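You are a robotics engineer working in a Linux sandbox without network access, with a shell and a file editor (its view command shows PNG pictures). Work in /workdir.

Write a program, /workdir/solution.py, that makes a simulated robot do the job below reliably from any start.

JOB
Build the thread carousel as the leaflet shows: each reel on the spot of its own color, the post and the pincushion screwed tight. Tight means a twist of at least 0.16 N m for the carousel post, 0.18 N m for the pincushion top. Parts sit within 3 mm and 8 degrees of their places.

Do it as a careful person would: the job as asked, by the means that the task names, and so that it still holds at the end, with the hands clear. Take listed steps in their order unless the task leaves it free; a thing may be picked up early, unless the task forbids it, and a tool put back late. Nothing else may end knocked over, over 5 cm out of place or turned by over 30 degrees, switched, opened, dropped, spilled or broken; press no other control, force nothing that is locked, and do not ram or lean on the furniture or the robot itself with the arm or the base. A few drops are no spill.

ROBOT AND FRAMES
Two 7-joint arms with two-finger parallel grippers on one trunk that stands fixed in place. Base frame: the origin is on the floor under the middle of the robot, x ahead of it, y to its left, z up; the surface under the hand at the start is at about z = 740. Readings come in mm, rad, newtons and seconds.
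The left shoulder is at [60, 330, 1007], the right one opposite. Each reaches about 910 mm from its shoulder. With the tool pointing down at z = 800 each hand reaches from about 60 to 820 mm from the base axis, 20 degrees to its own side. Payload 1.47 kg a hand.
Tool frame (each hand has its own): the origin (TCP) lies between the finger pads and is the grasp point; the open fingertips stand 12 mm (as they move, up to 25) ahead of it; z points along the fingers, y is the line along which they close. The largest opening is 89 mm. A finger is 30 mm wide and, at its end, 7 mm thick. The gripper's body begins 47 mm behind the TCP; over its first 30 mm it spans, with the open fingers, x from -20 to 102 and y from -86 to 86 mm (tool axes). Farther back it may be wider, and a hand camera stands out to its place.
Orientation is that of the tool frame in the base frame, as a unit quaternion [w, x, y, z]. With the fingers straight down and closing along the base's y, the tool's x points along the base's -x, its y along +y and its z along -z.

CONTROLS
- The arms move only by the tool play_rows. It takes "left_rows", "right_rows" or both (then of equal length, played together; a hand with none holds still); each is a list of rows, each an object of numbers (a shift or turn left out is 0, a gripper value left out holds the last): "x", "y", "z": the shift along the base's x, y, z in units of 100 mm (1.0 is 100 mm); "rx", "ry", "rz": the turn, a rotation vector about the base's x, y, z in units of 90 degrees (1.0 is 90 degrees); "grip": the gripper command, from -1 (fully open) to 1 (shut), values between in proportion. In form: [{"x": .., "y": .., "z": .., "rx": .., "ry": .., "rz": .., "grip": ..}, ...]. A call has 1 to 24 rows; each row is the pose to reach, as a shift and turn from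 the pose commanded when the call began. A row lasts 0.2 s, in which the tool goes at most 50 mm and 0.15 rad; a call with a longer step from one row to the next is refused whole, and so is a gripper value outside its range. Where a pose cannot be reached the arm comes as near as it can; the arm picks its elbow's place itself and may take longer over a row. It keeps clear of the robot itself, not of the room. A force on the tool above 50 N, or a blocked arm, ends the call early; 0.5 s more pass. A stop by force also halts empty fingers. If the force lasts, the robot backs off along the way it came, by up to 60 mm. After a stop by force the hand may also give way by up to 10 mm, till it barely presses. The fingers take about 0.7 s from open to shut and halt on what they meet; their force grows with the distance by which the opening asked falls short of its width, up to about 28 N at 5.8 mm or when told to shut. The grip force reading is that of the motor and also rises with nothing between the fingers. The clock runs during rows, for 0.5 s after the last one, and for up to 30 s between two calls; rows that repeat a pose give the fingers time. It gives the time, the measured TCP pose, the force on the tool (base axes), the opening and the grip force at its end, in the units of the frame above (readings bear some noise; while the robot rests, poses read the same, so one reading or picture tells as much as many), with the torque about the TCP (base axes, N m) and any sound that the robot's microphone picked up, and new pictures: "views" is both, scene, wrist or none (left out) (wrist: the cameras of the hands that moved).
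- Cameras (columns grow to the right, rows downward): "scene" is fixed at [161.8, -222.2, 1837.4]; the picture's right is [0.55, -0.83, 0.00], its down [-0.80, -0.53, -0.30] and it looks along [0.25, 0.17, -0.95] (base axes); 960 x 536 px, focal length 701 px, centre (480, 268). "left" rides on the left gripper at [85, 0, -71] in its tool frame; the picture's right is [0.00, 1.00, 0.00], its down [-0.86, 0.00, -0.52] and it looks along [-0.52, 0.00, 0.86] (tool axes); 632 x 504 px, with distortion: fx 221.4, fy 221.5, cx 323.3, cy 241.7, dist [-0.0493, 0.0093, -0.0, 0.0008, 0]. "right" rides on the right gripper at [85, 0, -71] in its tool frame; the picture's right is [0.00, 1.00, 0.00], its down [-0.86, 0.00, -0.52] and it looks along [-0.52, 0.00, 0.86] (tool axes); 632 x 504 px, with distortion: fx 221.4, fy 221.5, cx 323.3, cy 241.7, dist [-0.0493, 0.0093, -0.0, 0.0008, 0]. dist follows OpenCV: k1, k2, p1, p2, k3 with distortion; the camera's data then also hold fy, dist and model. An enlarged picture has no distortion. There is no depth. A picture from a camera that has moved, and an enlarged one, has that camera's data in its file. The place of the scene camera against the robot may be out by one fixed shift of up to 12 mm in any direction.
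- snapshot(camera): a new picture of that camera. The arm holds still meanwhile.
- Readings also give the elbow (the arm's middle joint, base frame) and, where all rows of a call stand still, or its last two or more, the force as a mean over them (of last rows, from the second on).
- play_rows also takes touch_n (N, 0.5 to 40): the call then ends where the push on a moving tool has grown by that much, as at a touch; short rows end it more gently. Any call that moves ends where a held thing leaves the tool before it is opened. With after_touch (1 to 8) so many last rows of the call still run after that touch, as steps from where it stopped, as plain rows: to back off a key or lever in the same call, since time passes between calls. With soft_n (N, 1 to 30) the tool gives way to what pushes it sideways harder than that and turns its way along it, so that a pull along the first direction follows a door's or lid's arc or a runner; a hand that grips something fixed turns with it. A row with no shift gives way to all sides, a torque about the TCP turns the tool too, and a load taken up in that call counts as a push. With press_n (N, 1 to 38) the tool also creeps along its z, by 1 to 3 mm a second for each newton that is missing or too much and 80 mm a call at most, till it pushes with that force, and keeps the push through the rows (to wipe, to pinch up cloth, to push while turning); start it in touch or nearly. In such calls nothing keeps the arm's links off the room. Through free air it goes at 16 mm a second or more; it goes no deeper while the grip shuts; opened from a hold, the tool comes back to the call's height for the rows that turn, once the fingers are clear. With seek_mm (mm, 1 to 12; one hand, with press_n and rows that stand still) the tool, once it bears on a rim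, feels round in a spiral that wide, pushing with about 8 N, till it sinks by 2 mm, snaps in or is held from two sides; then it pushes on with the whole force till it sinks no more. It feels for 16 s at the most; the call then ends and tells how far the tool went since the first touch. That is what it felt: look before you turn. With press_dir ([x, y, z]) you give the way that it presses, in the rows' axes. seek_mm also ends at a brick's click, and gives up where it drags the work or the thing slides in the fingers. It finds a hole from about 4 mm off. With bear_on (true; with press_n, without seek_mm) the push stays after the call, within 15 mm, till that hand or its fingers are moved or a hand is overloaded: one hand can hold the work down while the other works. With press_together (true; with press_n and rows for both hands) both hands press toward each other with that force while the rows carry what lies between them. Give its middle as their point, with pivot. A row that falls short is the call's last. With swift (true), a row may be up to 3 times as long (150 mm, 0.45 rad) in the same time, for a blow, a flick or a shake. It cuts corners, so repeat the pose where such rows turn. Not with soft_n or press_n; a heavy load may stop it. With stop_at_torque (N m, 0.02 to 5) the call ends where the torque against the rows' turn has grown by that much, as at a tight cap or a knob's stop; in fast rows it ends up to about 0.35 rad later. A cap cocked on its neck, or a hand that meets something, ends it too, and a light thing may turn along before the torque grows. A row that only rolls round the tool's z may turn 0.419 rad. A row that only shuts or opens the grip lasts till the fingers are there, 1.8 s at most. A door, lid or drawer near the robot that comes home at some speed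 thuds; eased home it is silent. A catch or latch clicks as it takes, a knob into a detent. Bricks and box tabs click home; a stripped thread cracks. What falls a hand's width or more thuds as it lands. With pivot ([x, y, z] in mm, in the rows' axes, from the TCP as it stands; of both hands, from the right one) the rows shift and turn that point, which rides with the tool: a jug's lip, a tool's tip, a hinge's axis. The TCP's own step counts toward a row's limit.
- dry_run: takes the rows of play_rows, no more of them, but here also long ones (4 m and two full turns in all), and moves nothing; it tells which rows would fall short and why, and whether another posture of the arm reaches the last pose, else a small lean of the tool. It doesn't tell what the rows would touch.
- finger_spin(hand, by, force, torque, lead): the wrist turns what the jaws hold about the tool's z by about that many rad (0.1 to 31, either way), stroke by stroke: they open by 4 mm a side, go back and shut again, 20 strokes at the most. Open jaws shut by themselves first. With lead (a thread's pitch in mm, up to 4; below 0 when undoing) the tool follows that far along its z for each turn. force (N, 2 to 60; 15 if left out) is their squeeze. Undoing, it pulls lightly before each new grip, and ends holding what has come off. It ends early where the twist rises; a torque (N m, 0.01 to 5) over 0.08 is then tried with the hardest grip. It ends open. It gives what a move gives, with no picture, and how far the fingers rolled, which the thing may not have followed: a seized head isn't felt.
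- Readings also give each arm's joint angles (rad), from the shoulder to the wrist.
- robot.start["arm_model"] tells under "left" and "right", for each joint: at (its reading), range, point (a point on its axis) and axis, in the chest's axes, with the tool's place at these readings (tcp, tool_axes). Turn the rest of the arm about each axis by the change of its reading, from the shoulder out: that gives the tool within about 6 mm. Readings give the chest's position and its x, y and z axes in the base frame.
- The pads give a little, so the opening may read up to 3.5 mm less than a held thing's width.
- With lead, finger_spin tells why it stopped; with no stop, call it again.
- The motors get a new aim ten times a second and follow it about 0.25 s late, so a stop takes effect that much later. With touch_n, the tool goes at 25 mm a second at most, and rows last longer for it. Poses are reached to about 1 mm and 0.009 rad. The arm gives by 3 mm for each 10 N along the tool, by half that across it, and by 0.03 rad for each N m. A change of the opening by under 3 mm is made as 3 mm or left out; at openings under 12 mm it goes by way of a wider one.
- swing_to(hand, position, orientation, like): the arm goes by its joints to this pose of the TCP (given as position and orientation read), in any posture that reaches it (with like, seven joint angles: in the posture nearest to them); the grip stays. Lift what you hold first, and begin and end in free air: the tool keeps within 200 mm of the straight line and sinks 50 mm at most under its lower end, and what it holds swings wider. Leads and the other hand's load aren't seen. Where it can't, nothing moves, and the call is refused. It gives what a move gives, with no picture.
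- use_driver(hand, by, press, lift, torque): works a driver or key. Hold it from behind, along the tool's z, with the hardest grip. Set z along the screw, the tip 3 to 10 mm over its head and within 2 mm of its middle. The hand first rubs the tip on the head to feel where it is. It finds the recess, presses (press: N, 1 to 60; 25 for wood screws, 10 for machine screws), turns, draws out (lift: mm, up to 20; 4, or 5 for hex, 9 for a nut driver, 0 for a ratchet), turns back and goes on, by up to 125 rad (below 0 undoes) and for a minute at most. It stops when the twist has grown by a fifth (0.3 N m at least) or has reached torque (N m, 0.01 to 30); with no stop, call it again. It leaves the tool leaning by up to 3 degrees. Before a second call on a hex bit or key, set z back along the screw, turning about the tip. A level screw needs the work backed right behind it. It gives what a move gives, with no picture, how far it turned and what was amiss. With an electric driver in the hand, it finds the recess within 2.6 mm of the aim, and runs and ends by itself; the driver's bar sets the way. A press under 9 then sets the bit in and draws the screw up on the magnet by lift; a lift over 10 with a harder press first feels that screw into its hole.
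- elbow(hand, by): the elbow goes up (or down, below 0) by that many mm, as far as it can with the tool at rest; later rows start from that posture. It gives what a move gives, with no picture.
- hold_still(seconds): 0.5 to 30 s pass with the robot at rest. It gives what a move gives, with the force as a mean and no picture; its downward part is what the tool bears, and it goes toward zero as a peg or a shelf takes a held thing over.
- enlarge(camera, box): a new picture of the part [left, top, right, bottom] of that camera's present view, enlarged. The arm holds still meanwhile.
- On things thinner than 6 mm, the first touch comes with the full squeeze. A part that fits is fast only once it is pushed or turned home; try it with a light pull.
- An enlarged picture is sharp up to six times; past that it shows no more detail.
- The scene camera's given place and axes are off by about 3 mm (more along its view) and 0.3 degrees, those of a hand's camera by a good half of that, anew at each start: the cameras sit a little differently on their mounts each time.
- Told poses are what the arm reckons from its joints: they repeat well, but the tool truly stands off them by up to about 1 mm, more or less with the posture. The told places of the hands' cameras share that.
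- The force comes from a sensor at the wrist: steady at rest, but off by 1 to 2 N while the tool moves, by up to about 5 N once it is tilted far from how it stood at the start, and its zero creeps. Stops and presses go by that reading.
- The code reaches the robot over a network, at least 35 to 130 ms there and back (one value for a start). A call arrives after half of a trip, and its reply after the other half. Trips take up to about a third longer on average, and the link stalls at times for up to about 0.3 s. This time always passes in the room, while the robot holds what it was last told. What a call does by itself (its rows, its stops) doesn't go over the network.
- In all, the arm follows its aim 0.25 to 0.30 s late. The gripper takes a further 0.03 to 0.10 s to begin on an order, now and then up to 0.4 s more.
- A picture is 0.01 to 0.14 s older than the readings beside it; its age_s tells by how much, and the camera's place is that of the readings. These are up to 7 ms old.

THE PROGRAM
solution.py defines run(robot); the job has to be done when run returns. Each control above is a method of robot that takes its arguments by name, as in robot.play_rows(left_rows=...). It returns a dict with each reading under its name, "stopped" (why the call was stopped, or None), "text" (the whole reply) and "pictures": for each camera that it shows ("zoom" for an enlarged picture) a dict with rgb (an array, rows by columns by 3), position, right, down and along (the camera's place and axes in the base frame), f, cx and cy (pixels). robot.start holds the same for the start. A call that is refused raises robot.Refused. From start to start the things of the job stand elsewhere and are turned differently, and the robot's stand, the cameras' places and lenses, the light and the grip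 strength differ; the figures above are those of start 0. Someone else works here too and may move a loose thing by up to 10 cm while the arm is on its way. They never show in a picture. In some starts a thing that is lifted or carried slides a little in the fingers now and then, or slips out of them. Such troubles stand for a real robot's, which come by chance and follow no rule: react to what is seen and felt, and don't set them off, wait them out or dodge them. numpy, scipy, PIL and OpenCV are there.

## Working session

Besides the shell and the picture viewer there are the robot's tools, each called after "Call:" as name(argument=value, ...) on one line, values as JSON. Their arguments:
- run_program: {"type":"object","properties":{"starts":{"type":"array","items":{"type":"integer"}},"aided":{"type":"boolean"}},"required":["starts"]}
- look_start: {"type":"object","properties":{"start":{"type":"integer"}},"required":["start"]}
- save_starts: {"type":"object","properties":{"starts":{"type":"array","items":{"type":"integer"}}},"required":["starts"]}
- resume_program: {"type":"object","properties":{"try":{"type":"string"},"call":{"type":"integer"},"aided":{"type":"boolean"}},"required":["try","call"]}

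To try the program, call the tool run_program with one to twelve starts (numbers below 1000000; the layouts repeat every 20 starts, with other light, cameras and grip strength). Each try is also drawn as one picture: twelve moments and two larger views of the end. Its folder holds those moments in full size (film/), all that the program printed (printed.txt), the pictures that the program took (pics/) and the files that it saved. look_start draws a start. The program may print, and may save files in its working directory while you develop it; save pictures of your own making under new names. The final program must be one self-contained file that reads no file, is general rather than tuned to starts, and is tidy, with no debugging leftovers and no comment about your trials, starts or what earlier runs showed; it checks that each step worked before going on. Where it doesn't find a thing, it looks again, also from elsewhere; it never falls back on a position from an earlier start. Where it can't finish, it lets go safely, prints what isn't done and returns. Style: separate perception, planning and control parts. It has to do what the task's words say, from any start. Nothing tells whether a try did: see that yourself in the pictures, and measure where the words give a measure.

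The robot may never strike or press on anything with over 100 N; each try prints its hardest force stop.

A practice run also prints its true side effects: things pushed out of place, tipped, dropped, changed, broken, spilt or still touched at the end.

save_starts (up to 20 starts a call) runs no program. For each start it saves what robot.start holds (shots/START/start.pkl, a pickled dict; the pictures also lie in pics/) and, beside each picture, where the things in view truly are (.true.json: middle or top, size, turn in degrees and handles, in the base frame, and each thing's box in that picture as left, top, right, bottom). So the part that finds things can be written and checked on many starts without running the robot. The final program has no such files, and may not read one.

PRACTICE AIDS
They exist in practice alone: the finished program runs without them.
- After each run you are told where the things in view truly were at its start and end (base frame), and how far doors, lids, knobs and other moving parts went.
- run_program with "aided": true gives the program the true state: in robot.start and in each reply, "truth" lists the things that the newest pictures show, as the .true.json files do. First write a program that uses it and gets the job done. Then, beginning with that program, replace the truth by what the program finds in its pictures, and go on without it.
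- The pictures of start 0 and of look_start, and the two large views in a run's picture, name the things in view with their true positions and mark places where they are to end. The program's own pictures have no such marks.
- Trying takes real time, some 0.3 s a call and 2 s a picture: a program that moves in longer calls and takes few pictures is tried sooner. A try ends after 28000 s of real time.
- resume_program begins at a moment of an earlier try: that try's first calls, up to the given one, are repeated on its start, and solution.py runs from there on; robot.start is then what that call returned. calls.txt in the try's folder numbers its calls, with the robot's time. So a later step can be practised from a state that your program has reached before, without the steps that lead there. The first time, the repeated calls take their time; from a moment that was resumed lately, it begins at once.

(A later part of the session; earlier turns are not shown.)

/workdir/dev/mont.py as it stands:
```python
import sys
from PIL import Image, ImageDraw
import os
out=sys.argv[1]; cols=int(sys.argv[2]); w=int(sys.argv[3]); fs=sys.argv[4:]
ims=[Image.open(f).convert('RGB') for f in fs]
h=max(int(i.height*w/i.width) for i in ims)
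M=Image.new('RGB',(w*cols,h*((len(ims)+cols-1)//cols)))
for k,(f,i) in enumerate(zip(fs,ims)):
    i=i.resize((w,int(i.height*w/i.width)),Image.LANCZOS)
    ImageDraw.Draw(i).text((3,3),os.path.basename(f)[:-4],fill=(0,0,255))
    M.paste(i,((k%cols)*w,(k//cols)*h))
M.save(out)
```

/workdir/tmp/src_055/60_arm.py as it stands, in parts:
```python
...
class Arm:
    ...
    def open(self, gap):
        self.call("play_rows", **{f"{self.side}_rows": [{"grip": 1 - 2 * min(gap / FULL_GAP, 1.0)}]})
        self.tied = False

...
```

View /workdir/tmp/end_056.png

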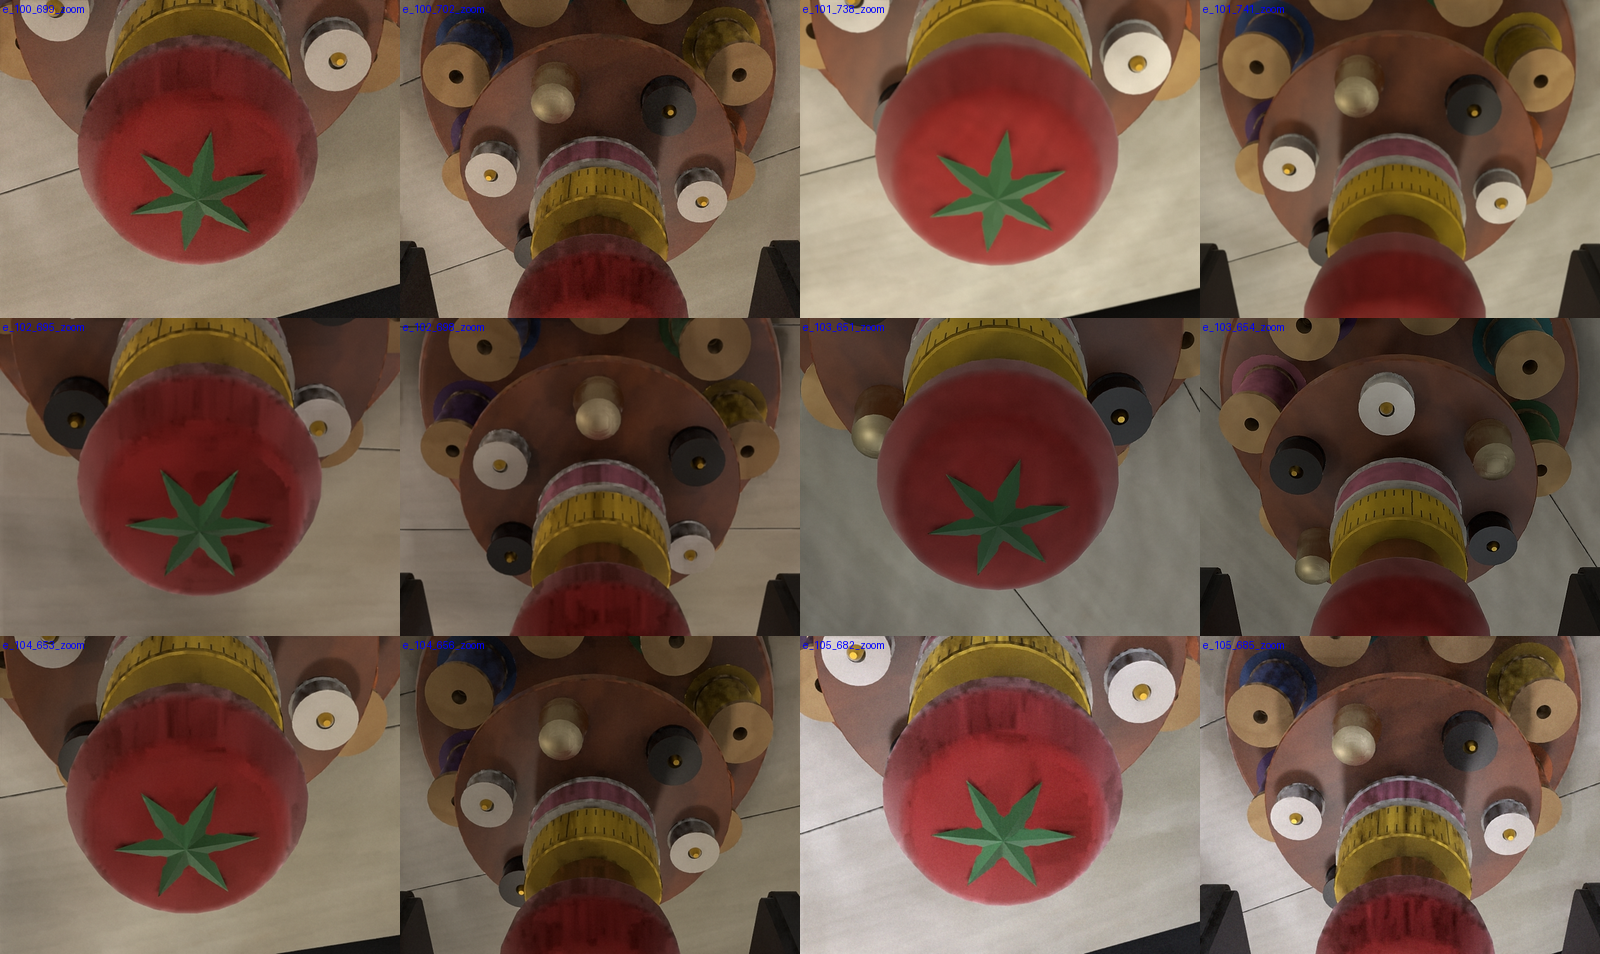

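Call:
run_program(starts=[106,107,108,109,110,111])

```text
start 106: the program ran to its end; ended at 854 s after 663 calls; force stops 0; side effects: none; picture: runs/057_start106/film.png
truly, at the start (base frame, mm): quilting thread reel middle [462.0, 274.0, 763.0], turned 21.0 degrees; quilting thread reel middle [371.0, 253.0, 763.0], turned 75.0 degrees; quilting thread reel middle [419.0, 374.0, 763.0], turned -131.0 degrees; quilting thread reel middle [238.0, 60.0, 763.0], turned 130.0 degrees; quilting thread reel middle [589.0, 195.0, 763.0], turned 101.0 degrees; quilting thread reel middle [467.0, 201.0, 763.0], turned 134.0 degrees; quilting thread reel middle [403.0, 453.0, 763.0], turned -88.0 degrees; quilting thread reel middle [578.0, 468.0, 763.0], turned 74.0 degrees; upper tier middle [490.0, -143.0, 751.0], turned -100.0 degrees; brass thimble middle [339.0, -147.0, 751.0], turned 177.0 degrees; wound bobbin middle [385.0, -279.0, 746.0], turned 33.0 degrees; wound bobbin middle [559.0, -263.0, 746.0], turned 47.0 degrees; brass thimble middle [426.0, -416.0, 751.0], turned 90.0 degrees; wound bobbin middle [373.0, -85.0, 746.0], turned 91.0 degrees; wound bobbin middle [640.0, -104.0, 746.0], turned -30.0 degrees; ribbon roll middle [414.0, -351.0, 750.0], turned -128.0 degrees
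truly, at the end (base frame, mm): quilting thread reel middle [350.0, 50.0, 787.0], turned 105.0 degrees; quilting thread reel middle [372.0, -2.0, 787.0], turned -10.0 degrees; quilting thread reel middle [425.0, -24.0, 787.0], turned 144.0 degrees; quilting thread reel middle [477.0, -3.0, 787.0], turned 105.0 degrees; quilting thread reel middle [498.0, 50.0, 787.0], turned 39.0 degrees; quilting thread reel middle [477.0, 103.0, 787.0], turned 134.0 degrees; quilting thread reel middle [425.0, 124.0, 787.0], turned -89.0 degrees; quilting thread reel middle [372.0, 102.0, 787.0], turned 80.0 degrees; upper tier middle [425.0, 50.0, 860.0], turned -90.0 degrees; brass thimble middle [469.0, 50.0, 867.0], turned -173.0 degrees; wound bobbin middle [447.0, 89.0, 862.0], turned 21.0 degrees; wound bobbin middle [447.0, 12.0, 862.0], turned 83.0 degrees; brass thimble middle [380.0, 51.0, 867.0], turned 150.0 degrees; wound bobbin middle [403.0, 12.0, 862.0], turned 104.0 degrees; wound bobbin middle [402.0, 89.0, 862.0], turned -7.0 degrees; ribbon roll middle [425.0, 50.0, 881.0], turned -81.0 degrees
Trouble: the pink reel is not where it was.
The carousel is built.

start 107: the program ran to its end; ended at 849 s after 623 calls; force stops 0; side effects: none; picture: runs/057_start107/film.png
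truly, at the start (base frame, mm): quilting thread reel middle [392.0, 265.0, 763.0], turned 9.0 degrees; quilting thread reel middle [606.0, 262.0, 763.0], turned -134.0 degrees; quilting thread reel middle [644.0, -77.0, 763.0], turned -18.0 degrees; quilting thread reel middle [307.0, 276.0, 763.0], turned -56.0 degrees; quilting thread reel middle [385.0, 193.0, 763.0], turned -103.0 degrees; quilting thread reel middle [435.0, 425.0, 763.0], turned 75.0 degrees; quilting thread reel middle [369.0, 325.0, 763.0], turned -35.0 degrees; quilting thread reel middle [508.0, 401.0, 763.0], turned 164.0 degrees; upper tier middle [465.0, -137.0, 751.0], turned 2.0 degrees; brass thimble middle [614.0, -126.0, 751.0], turned 159.0 degrees; wound bobbin middle [369.0, -432.0, 746.0], turned -6.0 degrees; wound bobbin middle [729.0, -184.0, 746.0], turned 151.0 degrees; brass thimble middle [331.0, -43.0, 751.0], turned -137.0 degrees; wound bobbin middle [426.0, -286.0, 746.0], turned 179.0 degrees; wound bobbin middle [633.0, 16.0, 746.0], turned -88.0 degrees; ribbon roll middle [346.0, -157.0, 750.0], turned 0.0 degrees
truly, at the end (base frame, mm): quilting thread reel middle [401.0, 51.0, 787.0], turned -77.0 degrees; quilting thread reel middle [422.0, -2.0, 787.0], turned -5.0 degrees; quilting thread reel middle [474.0, -24.0, 787.0], turned -93.0 degrees; quilting thread reel middle [526.0, -2.0, 787.0], turned -110.0 degrees; quilting thread reel middle [548.0, 50.0, 787.0], turned -153.0 degrees; quilting thread reel middle [527.0, 102.0, 787.0], turned 24.0 degrees; quilting thread reel middle [475.0, 124.0, 787.0], turned -15.0 degrees; quilting thread reel middle [422.0, 103.0, 787.0], turned 76.0 degrees; upper tier middle [474.0, 50.0, 860.0], turned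 29.0 degrees; brass thimble middle [519.0, 49.0, 867.0], turned -131.0 degrees; wound bobbin middle [451.0, 12.0, 862.0], turned 41.0 degrees; wound bobbin middle [453.0, 89.0, 862.0], turned 138.0 degrees; brass thimble middle [429.0, 51.0, 867.0], turned -124.0 degrees; wound bobbin middle [497.0, 88.0, 862.0], turned 178.0 degrees; wound bobbin middle [496.0, 11.0, 862.0], turned -52.0 degrees; ribbon roll middle [474.0, 50.0, 881.0], turned 11.0 degrees
The carousel is built.

start 108: the program ran to its end; ended at 806 s after 647 calls; force stops 0; side effects: none; picture: runs/057_start108/film.png
truly, at the start (base frame, mm): quilting thread reel middle [238.0, 204.0, 763.0], turned 122.0 degrees; quilting thread reel middle [512.0, 202.0, 763.0], turned -24.0 degrees; quilting thread reel middle [392.0, 269.0, 763.0], turned 148.0 degrees; quilting thread reel middle [451.0, 111.0, 763.0], turned -134.0 degrees; quilting thread reel middle [601.0, -10.0, 763.0], turned 179.0 degrees; quilting thread reel middle [500.0, 283.0, 763.0], turned 176.0 degrees; quilting thread reel middle [409.0, 339.0, 763.0], turned 119.0 degrees; quilting thread reel middle [267.0, 366.0, 763.0], turned -45.0 degrees; upper tier middle [478.0, -249.0, 751.0], turned 112.0 degrees; brass thimble middle [353.0, 111.0, 751.0], turned 98.0 degrees; wound bobbin middle [256.0, -299.0, 746.0], turned -77.0 degrees; wound bobbin middle [264.0, -226.0, 746.0], turned 36.0 degrees; brass thimble middle [281.0, 56.0, 751.0], turned -81.0 degrees; wound bobbin middle [590.0, -161.0, 746.0], turned -169.0 degrees; wound bobbin middle [345.0, -384.0, 746.0], turned 68.0 degrees; ribbon roll middle [508.0, -394.0, 750.0], turned -117.0 degrees
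truly, at the end (base frame, mm): quilting thread reel middle [351.0, -50.0, 787.0], turned -130.0 degrees; quilting thread reel middle [372.0, -102.0, 787.0], turned -108.0 degrees; quilting thread reel middle [425.0, -123.0, 787.0], turned 76.0 degrees; quilting thread reel middle [477.0, -102.0, 787.0], turned -86.0 degrees; quilting thread reel middle [498.0, -50.0, 787.0], turned 179.0 degrees; quilting thread reel middle [477.0, 2.0, 787.0], turned -168.0 degrees; quilting thread reel middle [425.0, 24.0, 787.0], turned 59.0 degrees; quilting thread reel middle [372.0, 3.0, 787.0], turned -20.0 degrees; upper tier middle [425.0, -49.0, 860.0], turned 149.0 degrees; brass thimble middle [380.0, -49.0, 867.0], turned 86.0 degrees; wound bobbin middle [402.0, -88.0, 862.0], turned 27.0 degrees; wound bobbin middle [403.0, -10.0, 862.0], turned 46.0 degrees; brass thimble middle [469.0, -49.0, 867.0], turned -70.0 degrees; wound bobbin middle [448.0, -11.0, 862.0], turned 166.0 degrees; wound bobbin middle [447.0, -88.0, 862.0], turned 104.0 degrees; ribbon roll middle [425.0, -50.0, 881.0], turned -71.0 degrees
The carousel is built.

start 109: the program ran to its end; ended at 763 s after 604 calls; force stops 0; side effects: none; picture: runs/057_start109/film.png
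truly, at the start (base frame, mm): quilting thread reel middle [244.0, 459.0, 763.0], turned -96.0 degrees; quilting thread reel middle [336.0, 198.0, 763.0], turned 147.0 degrees; quilting thread reel middle [546.0, 317.0, 763.0], turned 67.0 degrees; quilting thread reel middle [319.0, 348.0, 763.0], turned -143.0 degrees; quilting thread reel middle [404.0, 225.0, 763.0], turned 85.0 degrees; quilting thread reel middle [591.0, 116.0, 763.0], turned 163.0 degrees; quilting thread reel middle [441.0, 337.0, 763.0], turned -38.0 degrees; quilting thread reel middle [383.0, 301.0, 763.0], turned 64.0 degrees; upper tier middle [438.0, -144.0, 751.0], turned 8.0 degrees; brass thimble middle [310.0, -152.0, 751.0], turned 51.0 degrees; wound bobbin middle [547.0, -137.0, 746.0], turned -25.0 degrees; wound bobbin middle [312.0, -220.0, 746.0], turned -101.0 degrees; brass thimble middle [257.0, -90.0, 751.0], turned -103.0 degrees; wound bobbin middle [422.0, -304.0, 746.0], turned -51.0 degrees; wound bobbin middle [491.0, -334.0, 746.0], turned -71.0 degrees; ribbon roll middle [662.0, -257.0, 750.0], turned -112.0 degrees
truly, at the end (base frame, mm): quilting thread reel middle [351.0, 51.0, 787.0], turned -48.0 degrees; quilting thread reel middle [372.0, -2.0, 787.0], turned 76.0 degrees; quilting thread reel middle [425.0, -23.0, 787.0], turned -5.0 degrees; quilting thread reel middle [477.0, -2.0, 787.0], turned 132.0 degrees; quilting thread reel middle [499.0, 50.0, 787.0], turned 134.0 degrees; quilting thread reel middle [477.0, 103.0, 787.0], turned 139.0 degrees; quilting thread reel middle [425.0, 124.0, 787.0], turned -14.0 degrees; quilting thread reel middle [372.0, 102.0, 787.0], turned -19.0 degrees; upper tier middle [425.0, 50.0, 860.0], turned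 30.0 degrees; brass thimble middle [380.0, 50.0, 867.0], turned 52.0 degrees; wound bobbin middle [402.0, 11.0, 862.0], turned -13.0 degrees; wound bobbin middle [403.0, 89.0, 862.0], turned -78.0 degrees; brass thimble middle [469.0, 49.0, 867.0], turned -163.0 degrees; wound bobbin middle [447.0, 89.0, 862.0], turned -52.0 degrees; wound bobbin middle [447.0, 11.0, 862.0], turned -36.0 degrees; ribbon roll middle [425.0, 51.0, 881.0], turned -76.0 degrees
The carousel is built.

start 110: the program ran to its end; ended at 904 s after 688 calls; force stops 0; side effects: none; picture: runs/057_start110/film.png
truly, at the start (base frame, mm): quilting thread reel middle [257.0, 202.0, 763.0], turned 101.0 degrees; quilting thread reel middle [355.0, 259.0, 763.0], turned -147.0 degrees; quilting thread reel middle [394.0, 152.0, 763.0], turned 162.0 degrees; quilting thread reel middle [517.0, 344.0, 763.0], turned 114.0 degrees; quilting thread reel middle [413.0, 403.0, 763.0], turned 38.0 degrees; quilting thread reel middle [515.0, 221.0, 763.0], turned 142.0 degrees; quilting thread reel middle [351.0, 93.0, 763.0], turned -177.0 degrees; quilting thread reel middle [243.0, 39.0, 763.0], turned -5.0 degrees; upper tier middle [486.0, -275.0, 751.0], turned -94.0 degrees; brass thimble middle [578.0, -275.0, 751.0], turned 69.0 degrees; wound bobbin middle [290.0, -503.0, 746.0], turned -44.0 degrees; wound bobbin middle [286.0, -67.0, 746.0], turned -87.0 degrees; brass thimble middle [498.0, -500.0, 751.0], turned 107.0 degrees; wound bobbin middle [639.0, -249.0, 746.0], turned -74.0 degrees; wound bobbin middle [319.0, -202.0, 746.0], turned -177.0 degrees; ribbon roll middle [356.0, -392.0, 750.0], turned -49.0 degrees
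truly, at the end (base frame, mm): quilting thread reel middle [350.0, -48.0, 787.0], turned -152.0 degrees; quilting thread reel middle [371.0, -101.0, 787.0], turned 127.0 degrees; quilting thread reel middle [423.0, -124.0, 787.0], turned 113.0 degrees; quilting thread reel middle [476.0, -102.0, 787.0], turned 17.0 degrees; quilting thread reel middle [499.0, -51.0, 787.0], turned -78.0 degrees; quilting thread reel middle [478.0, 2.0, 787.0], turned 165.0 degrees; quilting thread reel middle [426.0, 25.0, 787.0], turned -131.0 degrees; quilting thread reel middle [373.0, 4.0, 787.0], turned -53.0 degrees; upper tier middle [425.0, -50.0, 860.0], turned -92.0 degrees; brass thimble middle [380.0, -49.0, 867.0], turned 117.0 degrees; wound bobbin middle [449.0, -12.0, 862.0], turned -10.0 degrees; wound bobbin middle [446.0, -89.0, 862.0], turned -102.0 degrees; brass thimble middle [470.0, -51.0, 867.0], turned -146.0 degrees; wound bobbin middle [401.0, -88.0, 862.0], turned -97.0 degrees; wound bobbin middle [404.0, -10.0, 862.0], turned -157.0 degrees; ribbon roll middle [425.0, -50.0, 881.0], turned 6.0 degrees
Trouble: the left hand was stopped: stopped in row 3 (left hand): the held thing left the tool; the commanded pose is now the measured one.
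The carousel is built.

start 111: the program ran to its end; ended at 882 s after 661 calls; force stops 0; side effects: none; picture: runs/057_start111/film.png
truly, at the start (base frame, mm): quilting thread reel middle [475.0, 156.0, 763.0], turned -74.0 degrees; quilting thread reel middle [510.0, 101.0, 763.0], turned 3.0 degrees; quilting thread reel middle [593.0, 184.0, 763.0], turned -7.0 degrees; quilting thread reel middle [343.0, 182.0, 763.0], turned -100.0 degrees; quilting thread reel middle [304.0, 309.0, 763.0], turned -16.0 degrees; quilting thread reel middle [716.0, 135.0, 763.0], turned 157.0 degrees; quilting thread reel middle [480.0, 410.0, 763.0], turned -104.0 degrees; quilting thread reel middle [368.0, 101.0, 763.0], turned -101.0 degrees; upper tier middle [564.0, -309.0, 751.0], turned 12.0 degrees; brass thimble middle [407.0, -207.0, 751.0], turned -154.0 degrees; wound bobbin middle [309.0, 46.0, 746.0], turned -41.0 degrees; wound bobbin middle [331.0, -190.0, 746.0], turned 135.0 degrees; brass thimble middle [373.0, -419.0, 751.0], turned -19.0 degrees; wound bobbin middle [313.0, -137.0, 746.0], turned -2.0 degrees; wound bobbin middle [330.0, -439.0, 746.0], turned -2.0 degrees; ribbon roll middle [358.0, -316.0, 750.0], turned 138.0 degrees
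truly, at the end (base frame, mm): quilting thread reel middle [401.0, -50.0, 787.0], turned 22.0 degrees; quilting thread reel middle [423.0, -103.0, 787.0], turned -140.0 degrees; quilting thread reel middle [476.0, -124.0, 787.0], turned -67.0 degrees; quilting thread reel middle [527.0, -103.0, 787.0], turned -158.0 degrees; quilting thread reel middle [549.0, -50.0, 787.0], turned 20.0 degrees; quilting thread reel middle [527.0, 2.0, 787.0], turned 145.0 degrees; quilting thread reel middle [475.0, 24.0, 787.0], turned -95.0 degrees; quilting thread reel middle [423.0, 2.0, 787.0], turned -157.0 degrees; upper tier middle [475.0, -50.0, 860.0], turned 31.0 degrees; brass thimble middle [519.0, -48.0, 867.0], turned -116.0 degrees; wound bobbin middle [497.0, -11.0, 862.0], turned -28.0 degrees; wound bobbin middle [452.0, -12.0, 862.0], turned 149.0 degrees; brass thimble middle [431.0, -52.0, 867.0], turned 44.0 degrees; wound bobbin middle [453.0, -89.0, 862.0], turned -30.0 degrees; wound bobbin middle [498.0, -88.0, 862.0], turned 47.0 degrees; ribbon roll middle [475.0, -51.0, 881.0], turned 162.0 degrees
Trouble: the white bobbin is not where it was.
The carousel is built.
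```

```bash
cd /workdir; F=""; for s in 106 107 108 109 110 111; do for p in $(ls runs/057_start$s/pics | grep png | tail -4 | head -2); do cp runs/057_start$s/pics/$p tmp/e_${s}_$p; F="$F tmp/e_${s}_$p"; done; done; python dev/mont.py tmp/end_057.png 4 400 $F
```

```text
(no output)
```

View /workdir/tmp/end_057.png

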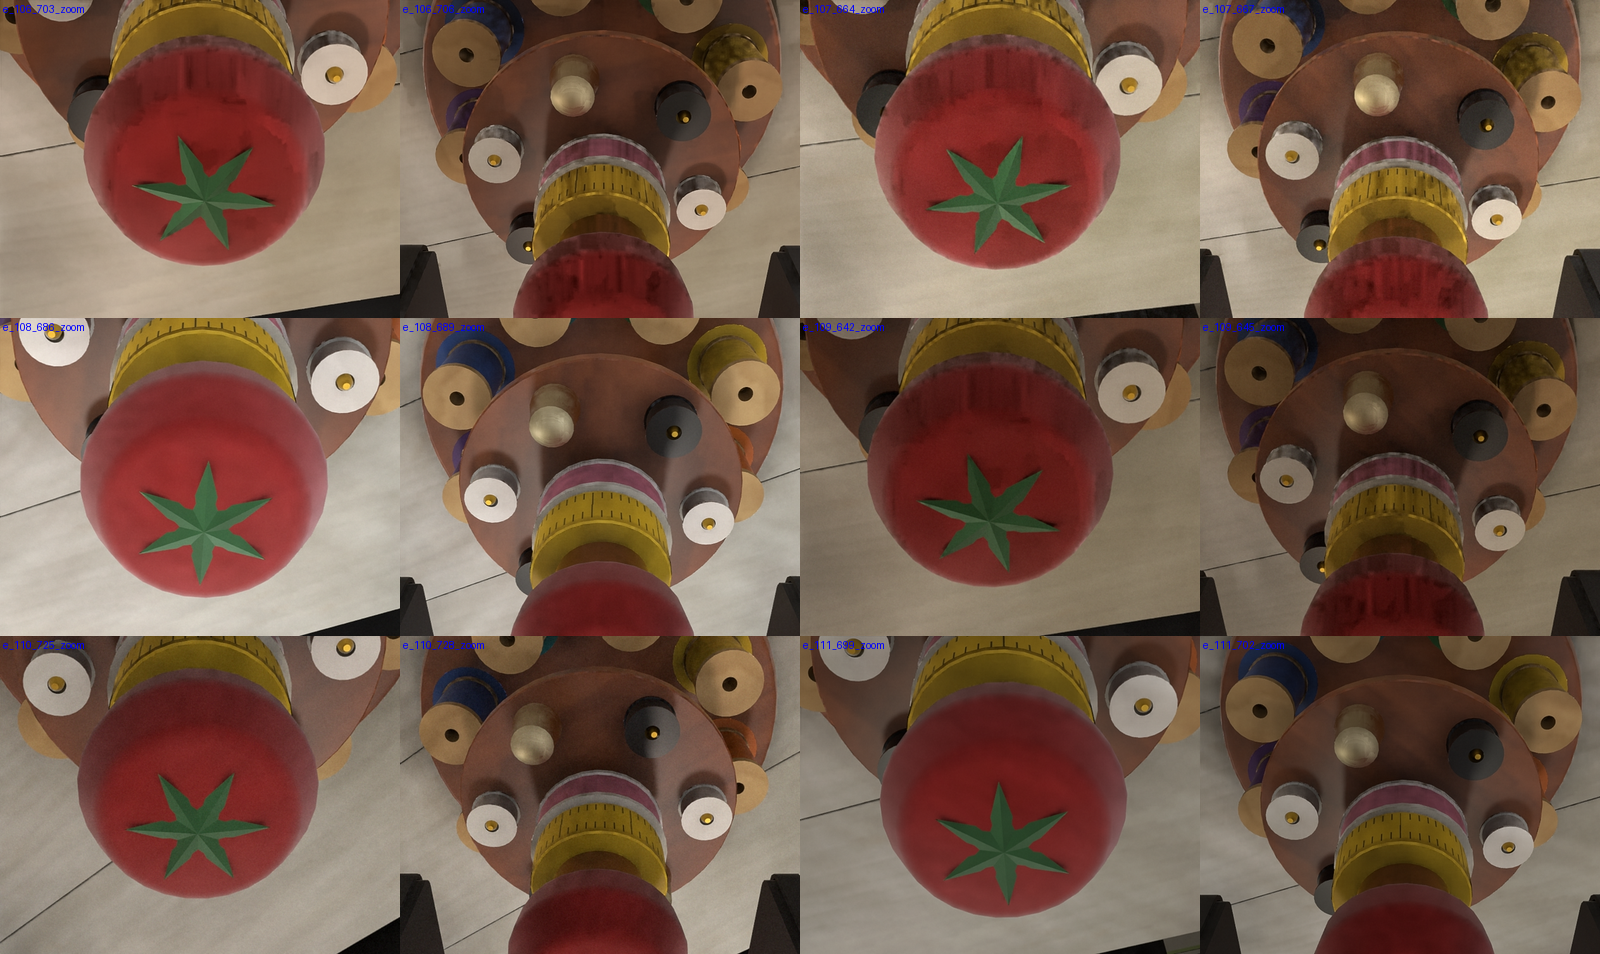

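```bash
cd /workdir && grep -n "TWIST_MARGIN" solution.py | head; grep -n -B22 -A6 "something is in the way" solution.py; for r in 056_start101 056_start102 057_start110; do echo $r; grep -n -i "stop\|left the" runs/$r/calls.txt | head; head -5 runs/$r/calls.txt; done
```

```text
1852:STROKE, TWIST_MARGIN, MOST_TWIST = 4.6, 0.08, 0.6
2013:        while angle < left and twist < step.twist + TWIST_MARGIN:
2141:        if twist < step.twist + TWIST_MARGIN / 2:
1771-        """The tool pose that holds the load so much above a pose."""
1772-        return shifted(pose @ inverse(self.load.local), rise * Z)
1773-
1774-    def let_go(self, pose, carrier=None):
1775-        """Opens the fingers on the load, which is then at that pose, and lifts the hand off it."""
1776-        load, self.load = self.load, None
1777-        self.arm.open(self.arm.gap + RELEASE_PLAY + 2)
1778-        load.carrier = carrier
1779-        load.pose = pose
1780-        self.arm.move(shifted(self.arm.aim, self.planner.lift(self.arm.aim, self.arm.gap, load.top) * Z))
1781-        if not carrier:
1782-            self.bench.lay(load)
1783-
1784-    def set_down(self, pose):
1785-        self.travel(self.over(pose, ABOVE_LOOSE_PARTS))
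1786-        self.weigh_up_load()
1787-        self.arm.move(self.over(pose, ABOVE_LOOSE_PARTS - 4))
1788-        if self.arm.advance(self.over(pose, 5), touch_n=5):
1789-            self.arm.advance(self.over(pose, -3), step=2, touch_n=3)
1790-        self.check_load()
1791-        if self.load.pose[2, 3] > pose[2, 3] + 6:
1792-            self.bench.unseen = np.vstack([self.bench.unseen, transform(pose, self.load.kind.hull)])
1793:            raise Trouble(f"something is in the way of the {self.load}")
1794-        self.let_go(pose)
1795-
1796-    def free_placing(self, thing, grasp, width, tip, suits=lambda pose: True):
1797-        """A pose on a free part of the table, upright or tipped, to which the arm can bring a part from a grasp."""
1798-        held, before = inverse(grasp) @ thing.pose, [] if self.load else [grasp]
1799-        for place in self.planner.free_places(thing)[:16]:
056_start101
1 1.8 s swing_to
2 4.5 s swing_to
3 5.9 s play_rows
4 6.0 s enlarge
5 6.1 s enlarge
056_start102
1 2.2 s swing_to
2 4.9 s swing_to
3 6.3 s play_rows
4 6.3 s enlarge
5 6.4 s enlarge
057_start110
1 1.9 s swing_to
2 7.7 s swing_to
3 9.2 s play_rows
4 9.3 s enlarge
5 9.3 s enlarge
```

```bash
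cd /workdir && sed -n 1,140p runs/056_start101/calls.txt | awk '{printf "%s:%s:%s ", $1,$2,$4}'; echo; ls runs/056_start101/pics | grep png | head -100 | tr '\n' ' '; sed -n 1796,1850p solution.py
```

```text
1:1.8:swing_to 2:4.5:swing_to 3:5.9:play_rows 4:6.0:enlarge 5:6.1:enlarge 6:7.5:play_rows 7:7.6:enlarge 8:7.7:enlarge 9:9.1:play_rows 10:9.2:enlarge 11:9.3:enlarge 12:10.9:play_rows 13:10.9:enlarge 14:11.0:enlarge 15:12.5:play_rows 16:12.5:enlarge 17:12.6:enlarge 18:15.7:play_rows 19:17.3:play_rows 20:17.4:enlarge 21:17.4:enlarge 22:18.9:play_rows 23:19.0:enlarge 24:19.1:enlarge 25:20.5:play_rows 26:20.6:enlarge 27:20.6:enlarge 28:22.1:play_rows 29:22.1:enlarge 30:22.2:enlarge 31:23.7:play_rows 32:23.7:enlarge 33:23.8:enlarge 34:53.9:dry_run 35:56.5:play_rows 36:56.7:enlarge 37:56.8:dry_run 38:59.1:play_rows 39:59.1:enlarge 40:59.2:dry_run 41:61.5:play_rows 42:61.5:enlarge 43:61.6:dry_run 44:64.5:play_rows 45:64.5:enlarge 46:64.7:dry_run 47:67.3:play_rows 48:67.4:enlarge 49:71.3:play_rows 50:72.3:elbow 51:73.6:play_rows 52:74.8:elbow 53:76.6:play_rows 54:78.0:elbow 55:79.0:play_rows 56:79.1:dry_run 57:82.1:play_rows 58:82.2:enlarge 59:82.3:dry_run 60:84.5:play_rows 61:84.6:enlarge 62:84.7:dry_run 63:86.9:play_rows 64:87.0:enlarge 65:87.1:dry_run 66:89.9:play_rows 67:90.0:enlarge 68:90.1:dry_run 69:92.5:play_rows 70:92.6:enlarge 71:96.7:play_rows 72:97.8:elbow 73:99.0:play_rows 74:100.2:elbow 75:101.8:play_rows 76:102.8:elbow 77:103.8:play_rows 78:104.8:elbow 79:105.1:dry_run 80:105.6:dry_run 81:106.8:play_rows 82:110.0:play_rows 83:110.1:enlarge 84:113.3:play_rows 85:114.5:play_rows 86:114.5:enlarge 87:116.3:play_rows 88:120.5:play_rows 89:120.6:enlarge 90:121.7:play_rows 91:124.5:play_rows 92:124.6:dry_run 93:125.8:play_rows 94:127.6:play_rows 95:127.7:enlarge 96:129.4:play_rows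 97:132.2:play_rows 98:133.6:play_rows 99:134.7:play_rows 100:135.9:play_rows 101:137.5:play_rows 102:139.1:play_rows 103:139.2:enlarge 104:139.2:enlarge 105:140.8:play_rows 106:140.9:enlarge 107:140.9:enlarge 108:142.6:play_rows 109:142.6:enlarge 110:142.9:enlarge 111:144.3:play_rows 112:144.4:enlarge 113:144.5:enlarge 114:145.9:play_rows 115:146.0:enlarge 116:146.1:enlarge 117:149.2:play_rows 118:150.2:elbow 119:151.6:play_rows 120:151.7:enlarge 121:151.7:enlarge 122:153.3:play_rows 123:153.4:enlarge 124:153.5:enlarge 125:154.9:play_rows 126:155.0:enlarge 127:155.1:enlarge 128:156.7:play_rows 129:156.7:enlarge 130:156.8:enlarge 131:158.3:play_rows 132:158.3:enlarge 133:158.4:enlarge 134:188.5:dry_run 135:188.7:dry_run 136:188.7:dry_run 137:188.8:dry_run 138:188.9:dry_run 139:189.0:dry_run 140:190.0:play_rows 
000_left.png 000_right.png 000_scene.png 005_zoom.png 006_zoom.png 008_zoom.png 009_zoom.png 011_zoom.png 012_zoom.png 014_zoom.png 016_zoom.png 018_zoom.png 019_zoom.png 023_zoom.png 024_zoom.png 026_zoom.png 027_zoom.png 029_zoom.png 030_zoom.png 032_zoom.png 033_zoom.png 036_zoom.png 037_zoom.png 041_zoom.png 045_zoom.png 048_zoom.png 052_zoom.png 055_zoom.png 068_zoom.png 071_zoom.png 074_zoom.png 078_zoom.png 081_zoom.png 097_zoom.png 100_zoom.png 104_zoom.png 111_zoom.png 120_zoom.png 121_zoom.png 124_zoom.png 125_zoom.png 127_zoom.png 128_zoom.png 130_zoom.png 131_zoom.png 133_zoom.png 134_zoom.png 139_zoom.png 140_zoom.png 142_zoom.png 143_zoom.png 145_zoom.png 146_zoom.png 148_zoom.png 149_zoom.png 152_zoom.png 153_zoom.png 163_zoom.png 167_zoom.png 175_zoom.png 185_zoom.png 188_zoom.png 193_zoom.png 194_zoom.png 238_zoom.png 255_zoom.png 256_zoom.png 264_zoom.png 267_zoom.png 272_zoom.png 273_zoom.png 281_zoom.png 287_zoom.png 290_zoom.png 296_zoom.png 297_zoom.png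 304_zoom.png 309_zoom.png 312_zoom.png 318_zoom.png 319_zoom.png 326_zoom.png 331_zoom.png 335_zoom.png 340_zoom.png 341_zoom.png 348_zoom.png 355_zoom.png 358_zoom.png 363_zoom.png 364_zoom.png 371_zoom.png 378_zoom.png 381_zoom.png 386_zoom.png 387_zoom.png 394_zoom.png 401_zoom.png 404_zoom.png 409_zoom.png     def free_placing(self, thing, grasp, width, tip, suits=lambda pose: True):
        """A pose on a free part of the table, upright or tipped, to which the arm can bring a part from a grasp."""
        held, before = inverse(grasp) @ thing.pose, [] if self.load else [grasp]
        for place in self.planner.free_places(thing)[:16]:
            poses = [shifted(pose, sunk(pose @ inverse(held), width, self.bench.level) * Z)
                     for pose in (thing.kind.resting(place, tip, yaw) for yaw in YAWS) if suits(pose)]
            for pose in self.planner.placings(thing, held, poses, width, grasp)[:6:2] if poses else ():
                if self.reaches(*before, pose @ inverse(held)):
                    return pose
        return None

    def shift_lying(self, thing, stances, tip, suits=lambda pose: True):
        """Takes a lying part and puts it down elsewhere, tipped so much. False if this hand can't."""
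        for stance, gap in self.planner.side_grasps(thing, self.arm.aim, stances)[:12]:
            grasp, width = partial(stance.grasp, thing), stance.hold(thing.kind)[0]
            goal = self.free_placing(thing, grasp(), width, tip, suits) if self.reaches(grasp()) else None
            if goal is not None:
                self.take(thing, grasp, gap, width)
                self.set_down(goal)
                return True
        return False

    def raise_lying(self, thing):
        """Raises a lying part upright, or else so far that it rights itself."""
        return any(self.shift_lying(thing, RAISING_STANCES, tip) for tip in (0.0, 15 * DEG))

    def stand_up(self, thing):
        """Stands a lying part on the table, first laying it elsewhere if the hand can't lean over it where it lies."""
        if self.raise_lying(thing):
            return True
        if not self.shift_lying(thing, CARRYING_STANCES, thing.kind.lying,
                                lambda pose: self.planner.easy_to_raise(thing.kind, pose, self.arm.aim)):
            return False
        self.park()
        return self.raise_lying(thing)

    def withdraw(self):
        """After a trouble: puts down what the hand still holds, or rises clear of what it has lost, and parks it."""
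        if self.load and not self.holds():
            lost, self.load = self.load, None
            self.bench.things.remove(lost)
            self.arm.open(self.held_width + RELEASE_PLAY)
            self.arm.advance(shifted(self.arm.aim, max(self.planner.lift(self.arm.aim, self.arm.gap, lost.top), 0) * Z))
        elif self.load:
            lying = lean(self.load.pose) > 45 * DEG
            goal = self.free_placing(self.load, self.arm.aim, self.arm.gap, self.load.kind.lying if lying else 0.0)
            self.set_down(self.taken_from if goal is None else goal)
        elif not self.parked:
            self.arm.open(self.arm.gap + RELEASE_PLAY)
        self.park()


# =============================================================================
# Control: mounting parts and screwing them home
# =============================================================================
```

```bash
cd /workdir && P=runs/056_start101/pics; python dev/mont.py tmp/m101.png 4 400 $P/097_zoom.png $P/100_zoom.png $P/104_zoom.png $P/111_zoom.png $P/163_zoom.png $P/167_zoom.png $P/175_zoom.png $P/185_zoom.png; sed -n 140,175p runs/056_start101/calls.txt | awk '{printf "%s:%s:%s ", $1,$2,$4}'; ls runs/056_start101/film
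```

```text
140:190.0:play_rows 141:195.5:play_rows 142:195.6:enlarge 143:198.9:play_rows 144:200.1:play_rows 145:200.2:enlarge 146:202.1:play_rows 147:204.5:play_rows 148:205.7:elbow 149:207.5:play_rows 150:208.6:play_rows 151:209.6:elbow 152:209.7:enlarge 153:211.2:play_rows 154:214.0:play_rows 155:215.3:play_rows 156:216.4:play_rows 157:218.0:play_rows 158:218.1:dry_run 159:218.9:play_rows 160:221.9:play_rows 161:222.0:enlarge 162:225.5:play_rows 163:226.7:play_rows 164:226.8:enlarge 165:227.4:dry_run 166:228.7:play_rows 167:231.5:play_rows 168:232.5:play_rows 169:232.6:enlarge 170:232.9:enlarge 171:234.1:play_rows 172:235.2:play_rows 173:236.8:play_rows 174:238.3:play_rows 175:239.3:play_rows 00_0s.png
01_24s.png
02_82s.png
03_110s.png
04_158s.png
05_222s.png
06_307s.png
07_380s.png
08_522s.png
09_667s.png
10_870s.png
11_921s.png
```

View /workdir/tmp/m101.png

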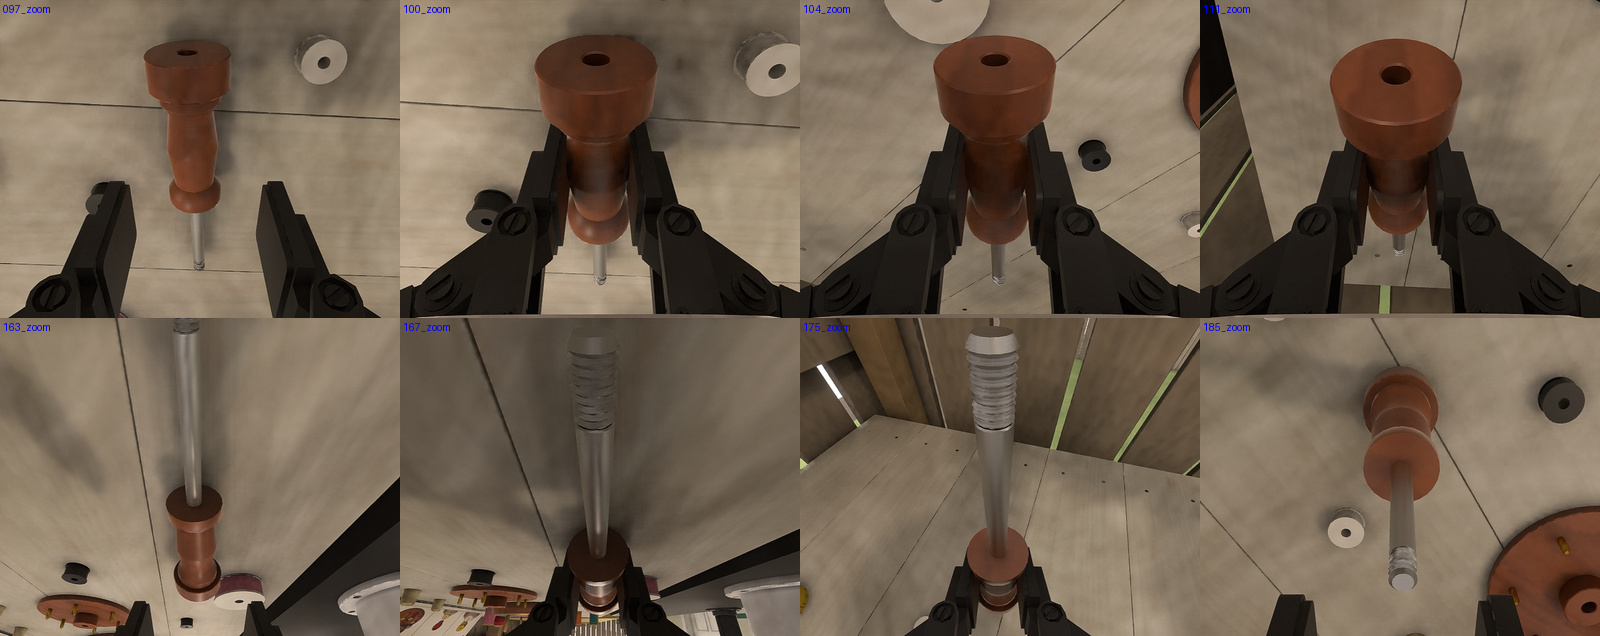

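```bash
cd /workdir && python - <<'EOF'
import glob,json,os
for r in ('056_start102','057_start110'):
    L=[l.split() for l in open(f'runs/{r}/calls.txt')]
    t=[float(l[1]) for l in L]; n=[l[3] for l in L]
    pics=sorted(glob.glob(f'runs/{r}/pics/*zoom.png'))
    en=[i for i,x in enumerate(n) if x=='enlarge']
    print(r,len(pics),len(en))
    for i in range(1,len(t)):
        if t[i]-t[i-1]>9: 
            k=sum(e<i for e in en)
            print(i,t[i-1],t[i],n[i],k,[os.path.basename(p)[:3] for p in pics[max(k-26,0):k+8]])
EOF
```

```text
056_start102 169 169
33 24.1 54.1 dry_run 20 ['005', '006', '008', '009', '011', '012', '014', '016', '018', '019', '023', '024', '026', '027', '029', '030', '032', '033', '036', '037', '042', '046', '049', '056', '060', '063', '067', '070']
390 499.7 530.0 dry_run 106 ['372', '373', '374', '382', '388', '391', '400', '401', '403', '404', '406', '407', '409', '410', '412', '413', '417', '418', '420', '421', '423', '424', '426', '427', '429', '430', '435', '438', '443', '444', '445', '452', '462', '465']
057_start110 174 174
33 26.4 56.4 dry_run 20 ['005', '006', '008', '009', '011', '012', '015', '016', '018', '019', '023', '024', '026', '027', '029', '030', '032', '033', '036', '037', '041', '044', '048', '052', '055', '069', '072', '075']
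244 325.6 358.8 play_rows 67 ['215', '220', '221', '228', '233', '236', '244', '245', '247', '248', '251', '252', '254', '255', '257', '258', '262', '263', '265', '266', '268', '269', '271', '272', '274', '275', '283', '286', '290', '300', '303', '308', '309', '317']
428 567.7 588.5 play_rows 110 ['361', '366', '369', '375', '376', '383', '388', '391', '397', '398', '405', '410', '413', '417', '418', '426', '431', '434', '439', '440', '447', '454', '457', '461', '462', '463', '474', '479', '482', '487', '488', '489', '496', '503']
```

```bash
cd /workdir && P=runs/056_start102/pics; Q=runs/057_start110/pics; python dev/mont.py tmp/m102.png 4 400 $P/388_zoom.png $P/391_zoom.png $P/435_zoom.png $P/438_zoom.png $Q/233_zoom.png $Q/236_zoom.png $Q/283_zoom.png $Q/286_zoom.png
```

```text
(no output)
```

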